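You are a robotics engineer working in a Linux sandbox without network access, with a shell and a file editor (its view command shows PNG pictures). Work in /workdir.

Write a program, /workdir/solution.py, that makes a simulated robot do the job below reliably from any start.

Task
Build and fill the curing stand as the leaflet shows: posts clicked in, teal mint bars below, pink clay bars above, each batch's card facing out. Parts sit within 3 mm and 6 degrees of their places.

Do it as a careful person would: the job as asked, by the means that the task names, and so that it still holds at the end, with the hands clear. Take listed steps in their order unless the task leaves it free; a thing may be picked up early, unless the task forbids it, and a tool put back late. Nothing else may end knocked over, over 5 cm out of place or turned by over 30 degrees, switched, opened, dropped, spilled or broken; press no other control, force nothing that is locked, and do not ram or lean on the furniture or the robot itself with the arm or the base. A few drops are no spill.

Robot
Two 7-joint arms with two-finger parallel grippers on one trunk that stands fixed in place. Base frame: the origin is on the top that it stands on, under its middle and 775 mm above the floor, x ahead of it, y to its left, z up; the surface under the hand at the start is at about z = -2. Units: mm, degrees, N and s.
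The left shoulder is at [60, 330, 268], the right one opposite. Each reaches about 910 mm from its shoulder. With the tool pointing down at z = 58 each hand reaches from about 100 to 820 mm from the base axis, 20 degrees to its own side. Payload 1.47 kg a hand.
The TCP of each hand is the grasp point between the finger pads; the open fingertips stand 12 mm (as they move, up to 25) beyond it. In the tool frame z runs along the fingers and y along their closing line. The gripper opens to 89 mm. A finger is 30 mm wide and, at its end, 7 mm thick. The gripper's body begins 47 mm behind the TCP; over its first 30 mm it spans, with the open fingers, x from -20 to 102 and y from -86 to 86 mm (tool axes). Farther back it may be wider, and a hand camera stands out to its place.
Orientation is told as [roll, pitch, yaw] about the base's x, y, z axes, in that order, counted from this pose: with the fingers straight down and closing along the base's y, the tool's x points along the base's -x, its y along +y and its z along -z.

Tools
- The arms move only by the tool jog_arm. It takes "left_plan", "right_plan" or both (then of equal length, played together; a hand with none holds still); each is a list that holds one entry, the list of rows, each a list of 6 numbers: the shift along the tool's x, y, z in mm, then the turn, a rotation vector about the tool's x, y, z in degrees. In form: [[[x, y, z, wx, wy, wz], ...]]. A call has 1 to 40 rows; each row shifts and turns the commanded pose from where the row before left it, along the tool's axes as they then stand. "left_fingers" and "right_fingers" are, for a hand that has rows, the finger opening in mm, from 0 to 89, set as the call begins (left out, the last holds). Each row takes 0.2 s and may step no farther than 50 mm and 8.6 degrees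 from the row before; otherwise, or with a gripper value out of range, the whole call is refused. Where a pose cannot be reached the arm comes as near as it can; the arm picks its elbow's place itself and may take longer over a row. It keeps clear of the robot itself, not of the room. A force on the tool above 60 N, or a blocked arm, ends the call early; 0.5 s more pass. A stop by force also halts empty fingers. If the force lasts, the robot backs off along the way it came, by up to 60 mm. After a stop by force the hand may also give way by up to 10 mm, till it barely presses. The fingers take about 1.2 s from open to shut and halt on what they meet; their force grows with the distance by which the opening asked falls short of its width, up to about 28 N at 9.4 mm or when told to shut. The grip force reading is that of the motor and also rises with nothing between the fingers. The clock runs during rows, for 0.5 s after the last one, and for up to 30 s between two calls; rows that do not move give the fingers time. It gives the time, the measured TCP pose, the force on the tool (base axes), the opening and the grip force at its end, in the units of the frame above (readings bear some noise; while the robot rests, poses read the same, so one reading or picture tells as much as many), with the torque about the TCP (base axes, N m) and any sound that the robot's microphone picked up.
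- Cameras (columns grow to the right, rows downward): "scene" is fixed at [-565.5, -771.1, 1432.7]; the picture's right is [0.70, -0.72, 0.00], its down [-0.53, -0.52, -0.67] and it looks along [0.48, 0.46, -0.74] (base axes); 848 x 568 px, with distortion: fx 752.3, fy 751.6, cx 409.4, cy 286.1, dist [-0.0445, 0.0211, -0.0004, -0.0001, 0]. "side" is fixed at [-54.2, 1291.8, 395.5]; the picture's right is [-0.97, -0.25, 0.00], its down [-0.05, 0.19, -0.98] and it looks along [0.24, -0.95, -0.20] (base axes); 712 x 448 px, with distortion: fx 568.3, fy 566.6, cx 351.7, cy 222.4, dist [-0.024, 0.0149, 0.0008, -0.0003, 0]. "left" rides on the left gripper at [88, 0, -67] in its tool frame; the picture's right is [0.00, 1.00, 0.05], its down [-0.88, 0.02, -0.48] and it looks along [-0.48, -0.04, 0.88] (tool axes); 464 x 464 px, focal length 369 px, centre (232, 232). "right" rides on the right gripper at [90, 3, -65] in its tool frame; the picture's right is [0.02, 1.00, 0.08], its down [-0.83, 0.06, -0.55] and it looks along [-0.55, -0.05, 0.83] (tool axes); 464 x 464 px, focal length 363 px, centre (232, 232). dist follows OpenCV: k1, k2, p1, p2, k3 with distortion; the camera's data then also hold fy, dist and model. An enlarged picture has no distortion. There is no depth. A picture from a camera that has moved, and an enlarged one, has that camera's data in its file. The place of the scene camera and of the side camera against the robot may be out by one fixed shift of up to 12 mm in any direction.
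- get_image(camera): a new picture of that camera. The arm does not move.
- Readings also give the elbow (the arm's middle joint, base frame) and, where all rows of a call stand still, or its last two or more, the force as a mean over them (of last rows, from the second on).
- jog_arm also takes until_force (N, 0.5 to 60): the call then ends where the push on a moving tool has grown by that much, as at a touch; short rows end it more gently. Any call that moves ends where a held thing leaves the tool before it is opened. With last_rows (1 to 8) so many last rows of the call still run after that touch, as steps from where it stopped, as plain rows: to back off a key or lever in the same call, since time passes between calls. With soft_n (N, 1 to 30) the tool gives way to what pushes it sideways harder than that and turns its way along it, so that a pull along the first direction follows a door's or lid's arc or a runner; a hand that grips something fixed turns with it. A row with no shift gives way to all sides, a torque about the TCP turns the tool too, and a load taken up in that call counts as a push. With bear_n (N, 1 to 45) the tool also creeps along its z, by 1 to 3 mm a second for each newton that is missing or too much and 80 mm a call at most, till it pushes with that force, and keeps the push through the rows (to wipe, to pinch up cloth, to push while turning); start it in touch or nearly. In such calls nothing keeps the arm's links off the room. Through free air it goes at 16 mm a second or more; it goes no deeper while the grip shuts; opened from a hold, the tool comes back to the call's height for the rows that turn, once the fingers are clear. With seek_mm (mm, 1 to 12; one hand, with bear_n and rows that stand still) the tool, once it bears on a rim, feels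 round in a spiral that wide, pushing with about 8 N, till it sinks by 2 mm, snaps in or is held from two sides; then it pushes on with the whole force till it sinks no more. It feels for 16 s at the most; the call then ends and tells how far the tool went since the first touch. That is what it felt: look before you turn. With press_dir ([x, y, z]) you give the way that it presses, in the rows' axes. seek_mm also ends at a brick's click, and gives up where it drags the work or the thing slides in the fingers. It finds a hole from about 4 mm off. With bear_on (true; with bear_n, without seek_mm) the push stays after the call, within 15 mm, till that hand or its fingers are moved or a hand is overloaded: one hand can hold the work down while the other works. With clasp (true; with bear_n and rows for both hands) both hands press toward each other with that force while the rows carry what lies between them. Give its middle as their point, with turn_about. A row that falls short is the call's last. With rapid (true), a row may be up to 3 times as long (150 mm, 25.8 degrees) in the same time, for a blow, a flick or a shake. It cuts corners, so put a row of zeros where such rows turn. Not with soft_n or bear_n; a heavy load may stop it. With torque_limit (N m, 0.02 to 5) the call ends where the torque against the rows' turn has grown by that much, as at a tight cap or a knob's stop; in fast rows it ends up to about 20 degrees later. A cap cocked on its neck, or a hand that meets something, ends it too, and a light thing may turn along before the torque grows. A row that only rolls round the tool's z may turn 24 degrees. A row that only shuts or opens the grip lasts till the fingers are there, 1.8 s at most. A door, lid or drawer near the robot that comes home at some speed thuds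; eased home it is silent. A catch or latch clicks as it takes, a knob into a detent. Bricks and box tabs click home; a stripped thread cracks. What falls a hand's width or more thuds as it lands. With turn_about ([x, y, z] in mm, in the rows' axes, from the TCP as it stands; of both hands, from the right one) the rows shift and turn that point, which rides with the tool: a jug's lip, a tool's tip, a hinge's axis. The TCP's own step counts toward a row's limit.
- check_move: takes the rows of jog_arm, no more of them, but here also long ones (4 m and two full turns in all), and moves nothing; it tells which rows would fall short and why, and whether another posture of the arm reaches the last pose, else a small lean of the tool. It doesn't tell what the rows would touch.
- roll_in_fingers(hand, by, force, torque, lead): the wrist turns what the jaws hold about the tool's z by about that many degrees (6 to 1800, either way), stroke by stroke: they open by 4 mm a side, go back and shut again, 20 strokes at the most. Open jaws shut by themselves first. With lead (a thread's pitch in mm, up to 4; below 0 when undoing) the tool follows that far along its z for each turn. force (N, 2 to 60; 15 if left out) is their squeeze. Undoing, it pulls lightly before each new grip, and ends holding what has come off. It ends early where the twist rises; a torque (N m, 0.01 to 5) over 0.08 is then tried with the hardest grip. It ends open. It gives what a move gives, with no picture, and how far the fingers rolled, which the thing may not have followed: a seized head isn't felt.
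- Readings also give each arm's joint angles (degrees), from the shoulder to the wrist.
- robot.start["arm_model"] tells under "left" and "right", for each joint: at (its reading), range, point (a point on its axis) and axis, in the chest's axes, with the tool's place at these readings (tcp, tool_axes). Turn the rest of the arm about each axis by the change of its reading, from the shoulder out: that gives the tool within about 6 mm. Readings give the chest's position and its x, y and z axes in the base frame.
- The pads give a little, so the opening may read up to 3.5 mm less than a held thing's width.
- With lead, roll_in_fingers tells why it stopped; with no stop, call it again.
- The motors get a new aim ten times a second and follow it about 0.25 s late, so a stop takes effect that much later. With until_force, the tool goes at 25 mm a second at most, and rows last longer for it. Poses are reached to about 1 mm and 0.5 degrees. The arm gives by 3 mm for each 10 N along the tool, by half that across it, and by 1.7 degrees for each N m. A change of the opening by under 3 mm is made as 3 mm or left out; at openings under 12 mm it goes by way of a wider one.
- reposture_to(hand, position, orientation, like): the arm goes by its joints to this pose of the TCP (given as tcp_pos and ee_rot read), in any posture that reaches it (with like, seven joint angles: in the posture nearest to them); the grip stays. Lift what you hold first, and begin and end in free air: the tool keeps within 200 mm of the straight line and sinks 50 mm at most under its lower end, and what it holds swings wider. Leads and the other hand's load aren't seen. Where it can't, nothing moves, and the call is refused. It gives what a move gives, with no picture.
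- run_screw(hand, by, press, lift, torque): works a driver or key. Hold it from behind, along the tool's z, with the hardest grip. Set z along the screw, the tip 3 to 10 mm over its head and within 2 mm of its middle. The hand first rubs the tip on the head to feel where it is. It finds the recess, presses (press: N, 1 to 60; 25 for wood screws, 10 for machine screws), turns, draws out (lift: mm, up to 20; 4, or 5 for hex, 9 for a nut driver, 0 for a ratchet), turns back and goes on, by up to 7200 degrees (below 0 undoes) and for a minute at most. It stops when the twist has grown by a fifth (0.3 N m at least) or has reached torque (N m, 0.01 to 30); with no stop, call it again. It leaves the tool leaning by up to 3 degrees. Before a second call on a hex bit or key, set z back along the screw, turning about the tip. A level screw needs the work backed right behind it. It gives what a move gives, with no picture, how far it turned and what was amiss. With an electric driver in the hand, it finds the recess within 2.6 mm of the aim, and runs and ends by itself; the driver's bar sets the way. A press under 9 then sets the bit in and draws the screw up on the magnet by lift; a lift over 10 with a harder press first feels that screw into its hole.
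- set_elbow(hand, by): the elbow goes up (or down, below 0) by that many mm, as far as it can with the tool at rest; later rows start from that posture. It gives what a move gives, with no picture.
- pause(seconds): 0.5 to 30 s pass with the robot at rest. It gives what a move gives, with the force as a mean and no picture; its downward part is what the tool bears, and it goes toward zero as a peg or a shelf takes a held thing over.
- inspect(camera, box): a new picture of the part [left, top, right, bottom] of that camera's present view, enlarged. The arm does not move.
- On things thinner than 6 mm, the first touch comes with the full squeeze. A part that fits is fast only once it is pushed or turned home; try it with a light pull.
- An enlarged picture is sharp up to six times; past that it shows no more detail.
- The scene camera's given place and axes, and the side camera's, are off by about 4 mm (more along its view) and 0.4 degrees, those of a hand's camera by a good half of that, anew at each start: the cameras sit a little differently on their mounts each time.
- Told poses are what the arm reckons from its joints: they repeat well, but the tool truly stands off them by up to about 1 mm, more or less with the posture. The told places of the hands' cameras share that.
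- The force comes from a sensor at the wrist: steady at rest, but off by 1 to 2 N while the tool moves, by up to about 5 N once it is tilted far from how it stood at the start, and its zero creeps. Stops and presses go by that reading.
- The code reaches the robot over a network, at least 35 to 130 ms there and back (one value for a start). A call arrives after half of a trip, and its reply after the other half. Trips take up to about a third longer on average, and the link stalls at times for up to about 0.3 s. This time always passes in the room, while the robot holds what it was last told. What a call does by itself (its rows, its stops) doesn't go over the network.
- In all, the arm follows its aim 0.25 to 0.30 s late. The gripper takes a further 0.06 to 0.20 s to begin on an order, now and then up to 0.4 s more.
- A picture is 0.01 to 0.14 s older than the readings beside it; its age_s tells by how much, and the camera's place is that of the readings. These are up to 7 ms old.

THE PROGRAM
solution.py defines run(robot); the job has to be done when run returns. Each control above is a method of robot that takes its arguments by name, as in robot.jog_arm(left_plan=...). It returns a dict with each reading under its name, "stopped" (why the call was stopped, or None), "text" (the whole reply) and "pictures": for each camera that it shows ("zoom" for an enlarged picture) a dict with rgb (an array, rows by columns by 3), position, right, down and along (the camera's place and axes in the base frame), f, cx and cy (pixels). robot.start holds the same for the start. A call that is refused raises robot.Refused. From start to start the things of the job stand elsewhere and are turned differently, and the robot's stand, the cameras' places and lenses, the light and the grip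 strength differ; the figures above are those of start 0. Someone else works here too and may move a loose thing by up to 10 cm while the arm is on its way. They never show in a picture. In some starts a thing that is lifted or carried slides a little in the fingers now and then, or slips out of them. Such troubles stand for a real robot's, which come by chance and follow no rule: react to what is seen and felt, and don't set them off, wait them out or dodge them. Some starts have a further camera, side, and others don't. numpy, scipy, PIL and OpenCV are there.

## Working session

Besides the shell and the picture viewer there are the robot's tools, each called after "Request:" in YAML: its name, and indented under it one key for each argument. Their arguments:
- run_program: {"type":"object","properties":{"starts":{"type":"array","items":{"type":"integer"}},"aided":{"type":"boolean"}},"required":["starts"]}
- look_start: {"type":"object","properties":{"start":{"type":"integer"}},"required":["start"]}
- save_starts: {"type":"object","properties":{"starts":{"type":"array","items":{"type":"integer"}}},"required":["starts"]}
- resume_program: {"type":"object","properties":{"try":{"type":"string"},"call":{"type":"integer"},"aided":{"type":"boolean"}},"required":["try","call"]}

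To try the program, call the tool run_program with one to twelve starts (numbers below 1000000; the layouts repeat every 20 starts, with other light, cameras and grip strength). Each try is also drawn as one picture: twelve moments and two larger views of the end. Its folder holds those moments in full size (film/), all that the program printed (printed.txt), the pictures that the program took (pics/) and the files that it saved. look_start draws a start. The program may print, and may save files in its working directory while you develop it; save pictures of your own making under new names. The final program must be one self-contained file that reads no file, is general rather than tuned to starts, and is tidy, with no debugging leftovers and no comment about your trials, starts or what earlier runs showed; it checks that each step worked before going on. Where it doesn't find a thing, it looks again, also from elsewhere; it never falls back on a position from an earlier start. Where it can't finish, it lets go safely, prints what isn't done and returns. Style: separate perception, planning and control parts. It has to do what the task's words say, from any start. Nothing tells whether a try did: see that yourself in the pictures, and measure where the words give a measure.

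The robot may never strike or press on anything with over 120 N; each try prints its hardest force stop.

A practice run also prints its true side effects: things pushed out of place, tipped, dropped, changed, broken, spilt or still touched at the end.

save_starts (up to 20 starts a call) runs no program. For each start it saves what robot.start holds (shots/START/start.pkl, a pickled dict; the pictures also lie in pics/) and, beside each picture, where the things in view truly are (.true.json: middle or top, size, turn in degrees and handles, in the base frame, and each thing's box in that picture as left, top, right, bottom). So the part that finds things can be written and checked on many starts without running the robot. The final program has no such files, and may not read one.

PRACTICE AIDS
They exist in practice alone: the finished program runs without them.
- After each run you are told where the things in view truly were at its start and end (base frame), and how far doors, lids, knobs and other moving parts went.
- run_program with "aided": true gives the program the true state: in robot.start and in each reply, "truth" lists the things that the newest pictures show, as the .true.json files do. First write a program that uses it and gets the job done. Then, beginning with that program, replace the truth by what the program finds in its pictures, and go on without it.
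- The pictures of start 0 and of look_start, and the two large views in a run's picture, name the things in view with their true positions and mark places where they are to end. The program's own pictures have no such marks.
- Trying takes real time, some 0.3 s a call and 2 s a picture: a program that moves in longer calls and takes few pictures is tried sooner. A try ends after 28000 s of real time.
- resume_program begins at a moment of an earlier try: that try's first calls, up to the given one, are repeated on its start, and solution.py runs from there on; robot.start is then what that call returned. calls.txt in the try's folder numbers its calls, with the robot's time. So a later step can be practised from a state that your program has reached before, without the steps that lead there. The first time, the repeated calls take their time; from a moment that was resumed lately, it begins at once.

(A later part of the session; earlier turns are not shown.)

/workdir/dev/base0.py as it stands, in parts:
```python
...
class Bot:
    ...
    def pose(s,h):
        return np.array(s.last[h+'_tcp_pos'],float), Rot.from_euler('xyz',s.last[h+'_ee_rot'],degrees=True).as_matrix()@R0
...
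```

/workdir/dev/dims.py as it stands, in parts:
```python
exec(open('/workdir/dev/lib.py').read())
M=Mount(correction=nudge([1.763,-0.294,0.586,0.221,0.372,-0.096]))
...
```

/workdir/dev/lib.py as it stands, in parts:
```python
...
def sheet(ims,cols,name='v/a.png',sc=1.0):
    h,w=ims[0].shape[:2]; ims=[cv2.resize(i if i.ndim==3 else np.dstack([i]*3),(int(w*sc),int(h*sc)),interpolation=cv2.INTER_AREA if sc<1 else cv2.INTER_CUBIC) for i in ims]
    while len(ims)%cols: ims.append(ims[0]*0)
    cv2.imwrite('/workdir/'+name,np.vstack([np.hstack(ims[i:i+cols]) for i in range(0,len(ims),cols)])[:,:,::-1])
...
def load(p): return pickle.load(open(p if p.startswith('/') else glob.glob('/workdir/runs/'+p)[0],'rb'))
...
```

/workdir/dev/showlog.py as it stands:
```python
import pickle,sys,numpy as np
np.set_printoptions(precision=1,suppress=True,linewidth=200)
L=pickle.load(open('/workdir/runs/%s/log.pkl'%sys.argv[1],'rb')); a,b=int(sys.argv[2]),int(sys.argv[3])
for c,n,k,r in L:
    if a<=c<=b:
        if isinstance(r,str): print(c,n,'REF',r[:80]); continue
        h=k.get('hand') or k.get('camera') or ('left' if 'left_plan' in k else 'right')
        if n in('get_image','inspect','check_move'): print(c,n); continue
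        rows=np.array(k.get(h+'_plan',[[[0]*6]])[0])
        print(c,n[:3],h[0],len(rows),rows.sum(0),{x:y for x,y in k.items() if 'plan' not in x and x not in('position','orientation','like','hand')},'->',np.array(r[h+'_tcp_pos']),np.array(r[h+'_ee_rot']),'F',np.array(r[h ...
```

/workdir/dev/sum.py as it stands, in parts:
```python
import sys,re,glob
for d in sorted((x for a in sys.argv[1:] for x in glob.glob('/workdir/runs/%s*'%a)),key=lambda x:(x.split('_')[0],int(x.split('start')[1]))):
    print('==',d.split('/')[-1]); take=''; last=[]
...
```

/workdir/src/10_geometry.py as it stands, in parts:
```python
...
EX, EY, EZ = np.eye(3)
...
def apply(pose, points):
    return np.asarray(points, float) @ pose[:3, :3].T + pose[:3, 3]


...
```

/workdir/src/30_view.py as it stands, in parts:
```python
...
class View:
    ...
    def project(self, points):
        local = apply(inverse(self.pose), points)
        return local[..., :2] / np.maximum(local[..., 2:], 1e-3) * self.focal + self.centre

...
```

Request:
run_program:
  starts: [512,513,515,517,516,509,514,501]

```text
start 512: the program ran to its end; ended at 956 s after 573 calls; force stops 0; side effects: none; picture: runs/053_start512/film.png
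truly, at the start (base frame, mm): upper shelf middle [278.0, -58.0, 4.0], turned -95.0 degrees; mint soap bar middle [605.0, -393.0, 21.0], turned -13.0 degrees; mint soap bar middle [619.0, 281.0, 21.0], turned -110.0 degrees; mint soap bar middle [155.0, -56.0, 21.0], turned 77.0 degrees; mint soap bar middle [407.0, 414.0, 21.0], turned -179.0 degrees; mint soap bar middle [287.0, 285.0, 21.0], turned 73.0 degrees; mint soap bar middle [387.0, 293.0, 21.0], turned -94.0 degrees; mint card middle [489.0, 310.0, 18.0], turned -97.0 degrees; clay soap bar middle [649.0, -281.0, 21.0], turned -109.0 degrees; clay soap bar middle [425.0, 181.0, 21.0], turned 121.0 degrees; clay soap bar middle [346.0, -142.0, 21.0], turned -7.0 degrees; clay soap bar middle [365.0, 203.0, 21.0], turned 166.0 degrees; clay soap bar middle [242.0, -397.0, 21.0], turned 46.0 degrees; clay soap bar middle [421.0, -532.0, 21.0], turned 43.0 degrees; clay card middle [401.0, -456.0, 18.0], turned -97.0 degrees; shelf post middle [514.0, 158.0, 57.0], turned -97.0 degrees
truly, at the end (base frame, mm): upper shelf middle [428.0, -71.0, 118.0], turned -97.0 degrees; mint soap bar middle [428.0, -133.0, 47.0], turned 84.0 degrees; mint soap bar middle [423.0, -175.0, 47.0], turned 84.0 degrees; mint soap bar middle [434.0, -93.0, 47.0], turned -96.0 degrees; mint soap bar middle [448.0, 30.0, 47.0], turned -97.0 degrees; mint soap bar middle [438.0, -51.0, 47.0], turned -96.0 degrees; mint soap bar middle [443.0, -11.0, 47.0], turned -97.0 degrees; mint card middle [390.0, -67.0, 32.0], turned -96.0 degrees; clay soap bar middle [423.0, -174.0, 147.0], turned -97.0 degrees; clay soap bar middle [442.0, -10.0, 147.0], turned -96.0 degrees; clay soap bar middle [429.0, -133.0, 147.0], turned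 83.0 degrees; clay soap bar middle [448.0, 30.0, 147.0], turned -97.0 degrees; clay soap bar middle [439.0, -52.0, 147.0], turned -97.0 degrees; clay soap bar middle [434.0, -93.0, 147.0], turned -96.0 degrees; clay card middle [390.0, -66.0, 132.0], turned -97.0 degrees; shelf post middle [479.0, 64.0, 67.0], turned -157.0 degrees

start 513: the program ran to its end; ended at 884 s after 521 calls; force stops 0; side effects: none; picture: runs/053_start513/film.png
truly, at the start (base frame, mm): upper shelf middle [377.0, -203.0, 7.0], turned -40.0 degrees; mint soap bar middle [72.0, -146.0, 26.0], turned -133.0 degrees; mint soap bar middle [541.0, -357.0, 26.0], turned 174.0 degrees; mint soap bar middle [104.0, 73.0, 26.0], turned 91.0 degrees; mint soap bar middle [221.0, -24.0, 26.0], turned -103.0 degrees; mint soap bar middle [349.0, -489.0, 26.0], turned 167.0 degrees; mint soap bar middle [163.0, 110.0, 26.0], turned -110.0 degrees; mint card middle [201.0, 272.0, 23.0], turned -47.0 degrees; clay soap bar middle [313.0, -387.0, 26.0], turned -48.0 degrees; clay soap bar middle [45.0, 154.0, 26.0], turned -175.0 degrees; clay soap bar middle [651.0, -274.0, 26.0], turned 74.0 degrees; clay soap bar middle [672.0, -408.0, 26.0], turned 72.0 degrees; clay soap bar middle [737.0, -128.0, 26.0], turned -155.0 degrees; clay soap bar middle [327.0, 412.0, 26.0], turned 1.0 degrees; clay card middle [729.0, -290.0, 23.0], turned -47.0 degrees; shelf post middle [340.0, 197.0, 66.0], turned -47.0 degrees
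truly, at the end (base frame, mm): upper shelf middle [452.0, -21.0, 134.0], turned -47.0 degrees; mint soap bar middle [501.0, -63.0, 55.0], turned 133.0 degrees; mint soap bar middle [472.0, -33.0, 55.0], turned -47.0 degrees; mint soap bar middle [530.0, -94.0, 55.0], turned 134.0 degrees; mint soap bar middle [413.0, 30.0, 55.0], turned -47.0 degrees; mint soap bar middle [384.0, 61.0, 55.0], turned 133.0 degrees; mint soap bar middle [443.0, -1.0, 55.0], turned 133.0 degrees; mint card middle [422.0, -50.0, 39.0], turned -47.0 degrees; clay soap bar middle [414.0, 31.0, 167.0], turned -47.0 degrees; clay soap bar middle [472.0, -31.0, 167.0], turned 133.0 degrees; clay soap bar middle [501.0, -62.0, 167.0], turned 133.0 degrees; clay soap bar middle [443.0, 0.0, 167.0], turned -47.0 degrees; clay soap bar middle [530.0, -94.0, 167.0], turned -47.0 degrees; clay soap bar middle [384.0, 61.0, 167.0], turned -47.0 degrees; clay card middle [423.0, -49.0, 151.0], turned -47.0 degrees; shelf post middle [379.0, 109.0, 78.0], turned -40.0 degrees

start 515: the program ran to its end; ended at 915 s after 539 calls; force stops 0; side effects: none; picture: runs/053_start515/film.png
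truly, at the start (base frame, mm): upper shelf middle [262.0, -245.0, 7.0], turned 140.0 degrees; mint soap bar middle [79.0, -90.0, 24.0], turned -134.0 degrees; mint soap bar middle [346.0, 233.0, 24.0], turned -17.0 degrees; mint soap bar middle [327.0, 346.0, 24.0], turned -8.0 degrees; mint soap bar middle [534.0, -339.0, 24.0], turned 54.0 degrees; mint soap bar middle [1.0, -106.0, 24.0], turned -122.0 degrees; mint soap bar middle [559.0, -456.0, 24.0], turned 31.0 degrees; mint card middle [195.0, 246.0, 22.0], turned -51.0 degrees; clay soap bar middle [334.0, -561.0, 24.0], turned -128.0 degrees; clay soap bar middle [181.0, -23.0, 24.0], turned 178.0 degrees; clay soap bar middle [781.0, -332.0, 24.0], turned 147.0 degrees; clay soap bar middle [417.0, -448.0, 24.0], turned 148.0 degrees; clay soap bar middle [215.0, 98.0, 24.0], turned 100.0 degrees; clay soap bar middle [499.0, -552.0, 24.0], turned 14.0 degrees; clay card middle [720.0, -398.0, 22.0], turned -51.0 degrees; shelf post middle [333.0, 151.0, 61.0], turned -51.0 degrees
truly, at the end (base frame, mm): upper shelf middle [443.0, -89.0, 124.0], turned -51.0 degrees; mint soap bar middle [492.0, -136.0, 51.0], turned 129.0 degrees; mint soap bar middle [465.0, -101.0, 51.0], turned 129.0 degrees; mint soap bar middle [435.0, -66.0, 51.0], turned -51.0 degrees; mint soap bar middle [377.0, 5.0, 51.0], turned -51.0 degrees; mint soap bar middle [521.0, -171.0, 51.0], turned 129.0 degrees; mint soap bar middle [406.0, -30.0, 51.0], turned 129.0 degrees; mint card middle [409.0, -116.0, 36.0], turned -51.0 degrees; clay soap bar middle [406.0, -32.0, 154.0], turned 129.0 degrees; clay soap bar middle [377.0, 4.0, 154.0], turned 129.0 degrees; clay soap bar middle [522.0, -172.0, 154.0], turned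 -51.0 degrees; clay soap bar middle [435.0, -65.0, 154.0], turned -51.0 degrees; clay soap bar middle [463.0, -101.0, 154.0], turned 129.0 degrees; clay soap bar middle [492.0, -138.0, 154.0], turned -51.0 degrees; clay card middle [409.0, -117.0, 139.0], turned -51.0 degrees; shelf post middle [328.0, 18.0, 72.0], turned 159.0 degrees

start 517: the program ran to its end; ended at 990 s after 571 calls; force stops 0; side effects: none; picture: runs/053_start517/film.png
truly, at the start (base frame, mm): upper shelf middle [218.0, 134.0, 4.0], turned 67.0 degrees; mint soap bar middle [318.0, 336.0, 23.0], turned 120.0 degrees; mint soap bar middle [109.0, -92.0, 23.0], turned -52.0 degrees; mint soap bar middle [307.0, 517.0, 23.0], turned -85.0 degrees; mint soap bar middle [268.0, -171.0, 23.0], turned 9.0 degrees; mint soap bar middle [395.0, 630.0, 23.0], turned 75.0 degrees; mint soap bar middle [351.0, -89.0, 23.0], turned 67.0 degrees; mint card middle [529.0, 514.0, 21.0], turned -95.0 degrees; clay soap bar middle [418.0, 327.0, 23.0], turned 116.0 degrees; clay soap bar middle [404.0, -222.0, 23.0], turned -109.0 degrees; clay soap bar middle [357.0, 440.0, 23.0], turned -14.0 degrees; clay soap bar middle [534.0, 598.0, 23.0], turned -59.0 degrees; clay soap bar middle [177.0, -246.0, 23.0], turned -147.0 degrees; clay soap bar middle [600.0, -264.0, 23.0], turned -75.0 degrees; clay card middle [458.0, -310.0, 21.0], turned -95.0 degrees; shelf post middle [563.0, 352.0, 64.0], turned -95.0 degrees
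truly, at the end (base frame, mm): upper shelf middle [476.0, 105.0, 132.0], turned -95.0 degrees; mint soap bar middle [478.0, 38.0, 52.0], turned -95.0 degrees; mint soap bar middle [482.0, 81.0, 52.0], turned -95.0 degrees; mint soap bar middle [492.0, 212.0, 52.0], turned 85.0 degrees; mint soap bar middle [485.0, 125.0, 52.0], turned 85.0 degrees; mint soap bar middle [489.0, 169.0, 52.0], turned 85.0 degrees; mint soap bar middle [474.0, -5.0, 52.0], turned 85.0 degrees; mint card middle [434.0, 107.0, 36.0], turned -95.0 degrees; clay soap bar middle [487.0, 126.0, 164.0], turned -95.0 degrees; clay soap bar middle [475.0, -4.0, 164.0], turned 85.0 degrees; clay soap bar middle [493.0, 213.0, 164.0], turned 85.0 degrees; clay soap bar middle [489.0, 168.0, 164.0], turned 85.0 degrees; clay soap bar middle [482.0, 83.0, 164.0], turned -95.0 degrees; clay soap bar middle [479.0, 39.0, 164.0], turned -95.0 degrees; clay card middle [434.0, 109.0, 148.0], turned -95.0 degrees; shelf post middle [466.0, 253.0, 75.0], turned 48.0 degrees

start 516: the program ran to its end; ended at 1017 s after 620 calls; force stops 0; side effects: none; picture: runs/053_start516/film.png
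truly, at the start (base frame, mm): upper shelf middle [293.0, -249.0, 6.0], turned 123.0 degrees; mint soap bar middle [117.0, -75.0, 23.0], turned 34.0 degrees; mint soap bar middle [586.0, -420.0, 23.0], turned 95.0 degrees; mint soap bar middle [834.0, -255.0, 23.0], turned 144.0 degrees; mint soap bar middle [77.0, 72.0, 23.0], turned -46.0 degrees; mint soap bar middle [147.0, 194.0, 23.0], turned 0.0 degrees; mint soap bar middle [649.0, -530.0, 23.0], turned -175.0 degrees; mint card middle [196.0, 239.0, 21.0], turned -45.0 degrees; clay soap bar middle [465.0, -182.0, 23.0], turned 30.0 degrees; clay soap bar middle [303.0, 391.0, 23.0], turned 128.0 degrees; clay soap bar middle [19.0, 155.0, 23.0], turned -101.0 degrees; clay soap bar middle [593.0, -288.0, 23.0], turned 122.0 degrees; clay soap bar middle [253.0, 133.0, 23.0], turned 101.0 degrees; clay soap bar middle [510.0, -356.0, 23.0], turned -122.0 degrees; clay card middle [786.0, -361.0, 21.0], turned -45.0 degrees; shelf post middle [344.0, 156.0, 61.0], turned -45.0 degrees
truly, at the end (base frame, mm): upper shelf middle [479.0, -75.0, 124.0], turned -45.0 degrees; mint soap bar middle [436.0, -20.0, 50.0], turned -45.0 degrees; mint soap bar middle [404.0, 12.0, 50.0], turned 135.0 degrees; mint soap bar middle [532.0, -117.0, 50.0], turned 135.0 degrees; mint soap bar middle [564.0, -149.0, 50.0], turned 135.0 degrees; mint soap bar middle [468.0, -52.0, 50.0], turned -46.0 degrees; mint soap bar middle [500.0, -84.0, 50.0], turned -46.0 degrees; mint card middle [446.0, -105.0, 35.0], turned -45.0 degrees; clay soap bar middle [564.0, -150.0, 154.0], turned 134.0 degrees; clay soap bar middle [532.0, -117.0, 154.0], turned -45.0 degrees; clay soap bar middle [501.0, -85.0, 154.0], turned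 -45.0 degrees; clay soap bar middle [470.0, -52.0, 154.0], turned -45.0 degrees; clay soap bar middle [436.0, -20.0, 154.0], turned 135.0 degrees; clay soap bar middle [405.0, 13.0, 154.0], turned -46.0 degrees; clay card middle [447.0, -106.0, 139.0], turned -45.0 degrees; shelf post middle [397.0, 64.0, 71.0], turned 53.0 degrees

start 509: the program ran to its end; ended at 993 s after 596 calls; force stops 0; side effects: none; picture: runs/053_start509/film.png
truly, at the start (base frame, mm): upper shelf middle [210.0, -151.0, 4.0], turned 81.0 degrees; mint soap bar middle [417.0, -14.0, 22.0], turned 1.0 degrees; mint soap bar middle [450.0, 397.0, 22.0], turned 141.0 degrees; mint soap bar middle [154.0, -457.0, 22.0], turned 104.0 degrees; mint soap bar middle [622.0, -295.0, 22.0], turned -1.0 degrees; mint soap bar middle [152.0, 195.0, 22.0], turned 44.0 degrees; mint soap bar middle [409.0, 87.0, 22.0], turned 105.0 degrees; mint card middle [491.0, 301.0, 19.0], turned -85.0 degrees; clay soap bar middle [426.0, -672.0, 22.0], turned -102.0 degrees; clay soap bar middle [469.0, -512.0, 22.0], turned -144.0 degrees; clay soap bar middle [455.0, -418.0, 22.0], turned -55.0 degrees; clay soap bar middle [353.0, -208.0, 22.0], turned 25.0 degrees; clay soap bar middle [673.0, -432.0, 22.0], turned -171.0 degrees; clay soap bar middle [266.0, 202.0, 22.0], turned 79.0 degrees; clay card middle [563.0, -555.0, 19.0], turned -85.0 degrees; shelf post middle [553.0, 140.0, 60.0], turned -85.0 degrees
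truly, at the end (base frame, mm): upper shelf middle [508.0, -128.0, 124.0], turned -85.0 degrees; mint soap bar middle [527.0, -242.0, 49.0], turned 95.0 degrees; mint soap bar middle [506.0, -13.0, 49.0], turned -85.0 degrees; mint soap bar middle [511.0, -58.0, 49.0], turned 95.0 degrees; mint soap bar middle [514.0, -105.0, 49.0], turned -85.0 degrees; mint soap bar middle [519.0, -151.0, 49.0], turned 94.0 degrees; mint soap bar middle [522.0, -197.0, 49.0], turned -85.0 degrees; mint card middle [463.0, -133.0, 34.0], turned -85.0 degrees; clay soap bar middle [518.0, -150.0, 154.0], turned 95.0 degrees; clay soap bar middle [522.0, -197.0, 154.0], turned 95.0 degrees; clay soap bar middle [526.0, -242.0, 154.0], turned -85.0 degrees; clay soap bar middle [516.0, -104.0, 154.0], turned -85.0 degrees; clay soap bar middle [506.0, -12.0, 154.0], turned 95.0 degrees; clay soap bar middle [511.0, -59.0, 154.0], turned 95.0 degrees; clay card middle [463.0, -132.0, 139.0], turned -85.0 degrees; shelf post middle [535.0, 31.0, 70.0], turned -35.0 degrees

start 514: the program ran to its end; ended at 1120 s after 671 calls; force stops 0; side effects: none; picture: runs/053_start514/film.png
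truly, at the start (base frame, mm): upper shelf middle [219.0, 188.0, 8.0], turned -92.0 degrees; mint soap bar middle [267.0, 406.0, 10.0], turned -169.0 degrees; mint soap bar middle [319.0, -272.0, 25.0], turned -146.0 degrees; mint soap bar middle [99.0, 455.0, 25.0], turned -48.0 degrees; mint soap bar middle [395.0, 581.0, 25.0], turned 72.0 degrees; mint soap bar middle [314.0, 200.0, 25.0], turned 157.0 degrees; mint soap bar middle [196.0, 473.0, 10.0], turned 174.0 degrees; mint card middle [426.0, 511.0, 22.0], turned -91.0 degrees; clay soap bar middle [338.0, 419.0, 25.0], turned -62.0 degrees; clay soap bar middle [340.0, -54.0, 25.0], turned 44.0 degrees; clay soap bar middle [63.0, -99.0, 25.0], turned 130.0 degrees; clay soap bar middle [214.0, -111.0, 25.0], turned -74.0 degrees; clay soap bar middle [538.0, -151.0, 25.0], turned 3.0 degrees; clay soap bar middle [332.0, -166.0, 25.0], turned 73.0 degrees; clay card middle [408.0, -228.0, 22.0], turned -91.0 degrees; shelf post middle [464.0, 364.0, 60.0], turned -91.0 degrees
truly, at the end (base frame, mm):

start 501: the program ran to its end; ended at 1041 s after 601 calls; force stops 0; side effects: none; picture: runs/053_start501/film.png
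truly, at the start (base frame, mm): upper shelf middle [123.0, 1.0, 3.0], turned -95.0 degrees; mint soap bar middle [186.0, 247.0, 21.0], turned -71.0 degrees; mint soap bar middle [213.0, -383.0, 21.0], turned 105.0 degrees; mint soap bar middle [368.0, 451.0, 21.0], turned 1.0 degrees; mint soap bar middle [217.0, 403.0, 21.0], turned -87.0 degrees; mint soap bar middle [329.0, 152.0, 21.0], turned 18.0 degrees; mint soap bar middle [401.0, -286.0, 21.0], turned -161.0 degrees; mint card middle [470.0, 444.0, 19.0], turned -92.0 degrees; clay soap bar middle [320.0, 33.0, 21.0], turned -17.0 degrees; clay soap bar middle [519.0, 541.0, 21.0], turned 49.0 degrees; clay soap bar middle [305.0, -374.0, 21.0], turned -30.0 degrees; clay soap bar middle [403.0, 262.0, 21.0], turned 76.0 degrees; clay soap bar middle [287.0, -50.0, 21.0], turned -35.0 degrees; clay soap bar middle [572.0, -246.0, 21.0], turned 48.0 degrees; clay card middle [440.0, -393.0, 19.0], turned -92.0 degrees; shelf post middle [507.0, 281.0, 60.0], turned -92.0 degrees
truly, at the end (base frame, mm): upper shelf middle [438.0, 26.0, 125.0], turned -92.0 degrees; mint soap bar middle [445.0, 3.0, 49.0], turned -92.0 degrees; mint soap bar middle [443.0, -41.0, 49.0], turned -92.0 degrees; mint soap bar middle [448.0, 93.0, 49.0], turned -92.0 degrees; mint soap bar middle [446.0, 48.0, 49.0], turned -92.0 degrees; mint soap bar middle [450.0, 139.0, 49.0], turned -92.0 degrees; mint soap bar middle [441.0, -86.0, 49.0], turned -92.0 degrees; mint card middle [392.0, 27.0, 34.0], turned -92.0 degrees; clay soap bar middle [447.0, 48.0, 157.0], turned -92.0 degrees; clay soap bar middle [449.0, 93.0, 157.0], turned 88.0 degrees; clay soap bar middle [443.0, -42.0, 157.0], turned -92.0 degrees; clay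 soap bar middle [446.0, 2.0, 157.0], turned 88.0 degrees; clay soap bar middle [451.0, 139.0, 157.0], turned -92.0 degrees; clay soap bar middle [442.0, -88.0, 157.0], turned -92.0 degrees; clay card middle [394.0, 27.0, 141.0], turned -92.0 degrees; shelf post middle [420.0, 181.0, 71.0], turned -174.0 degrees
```

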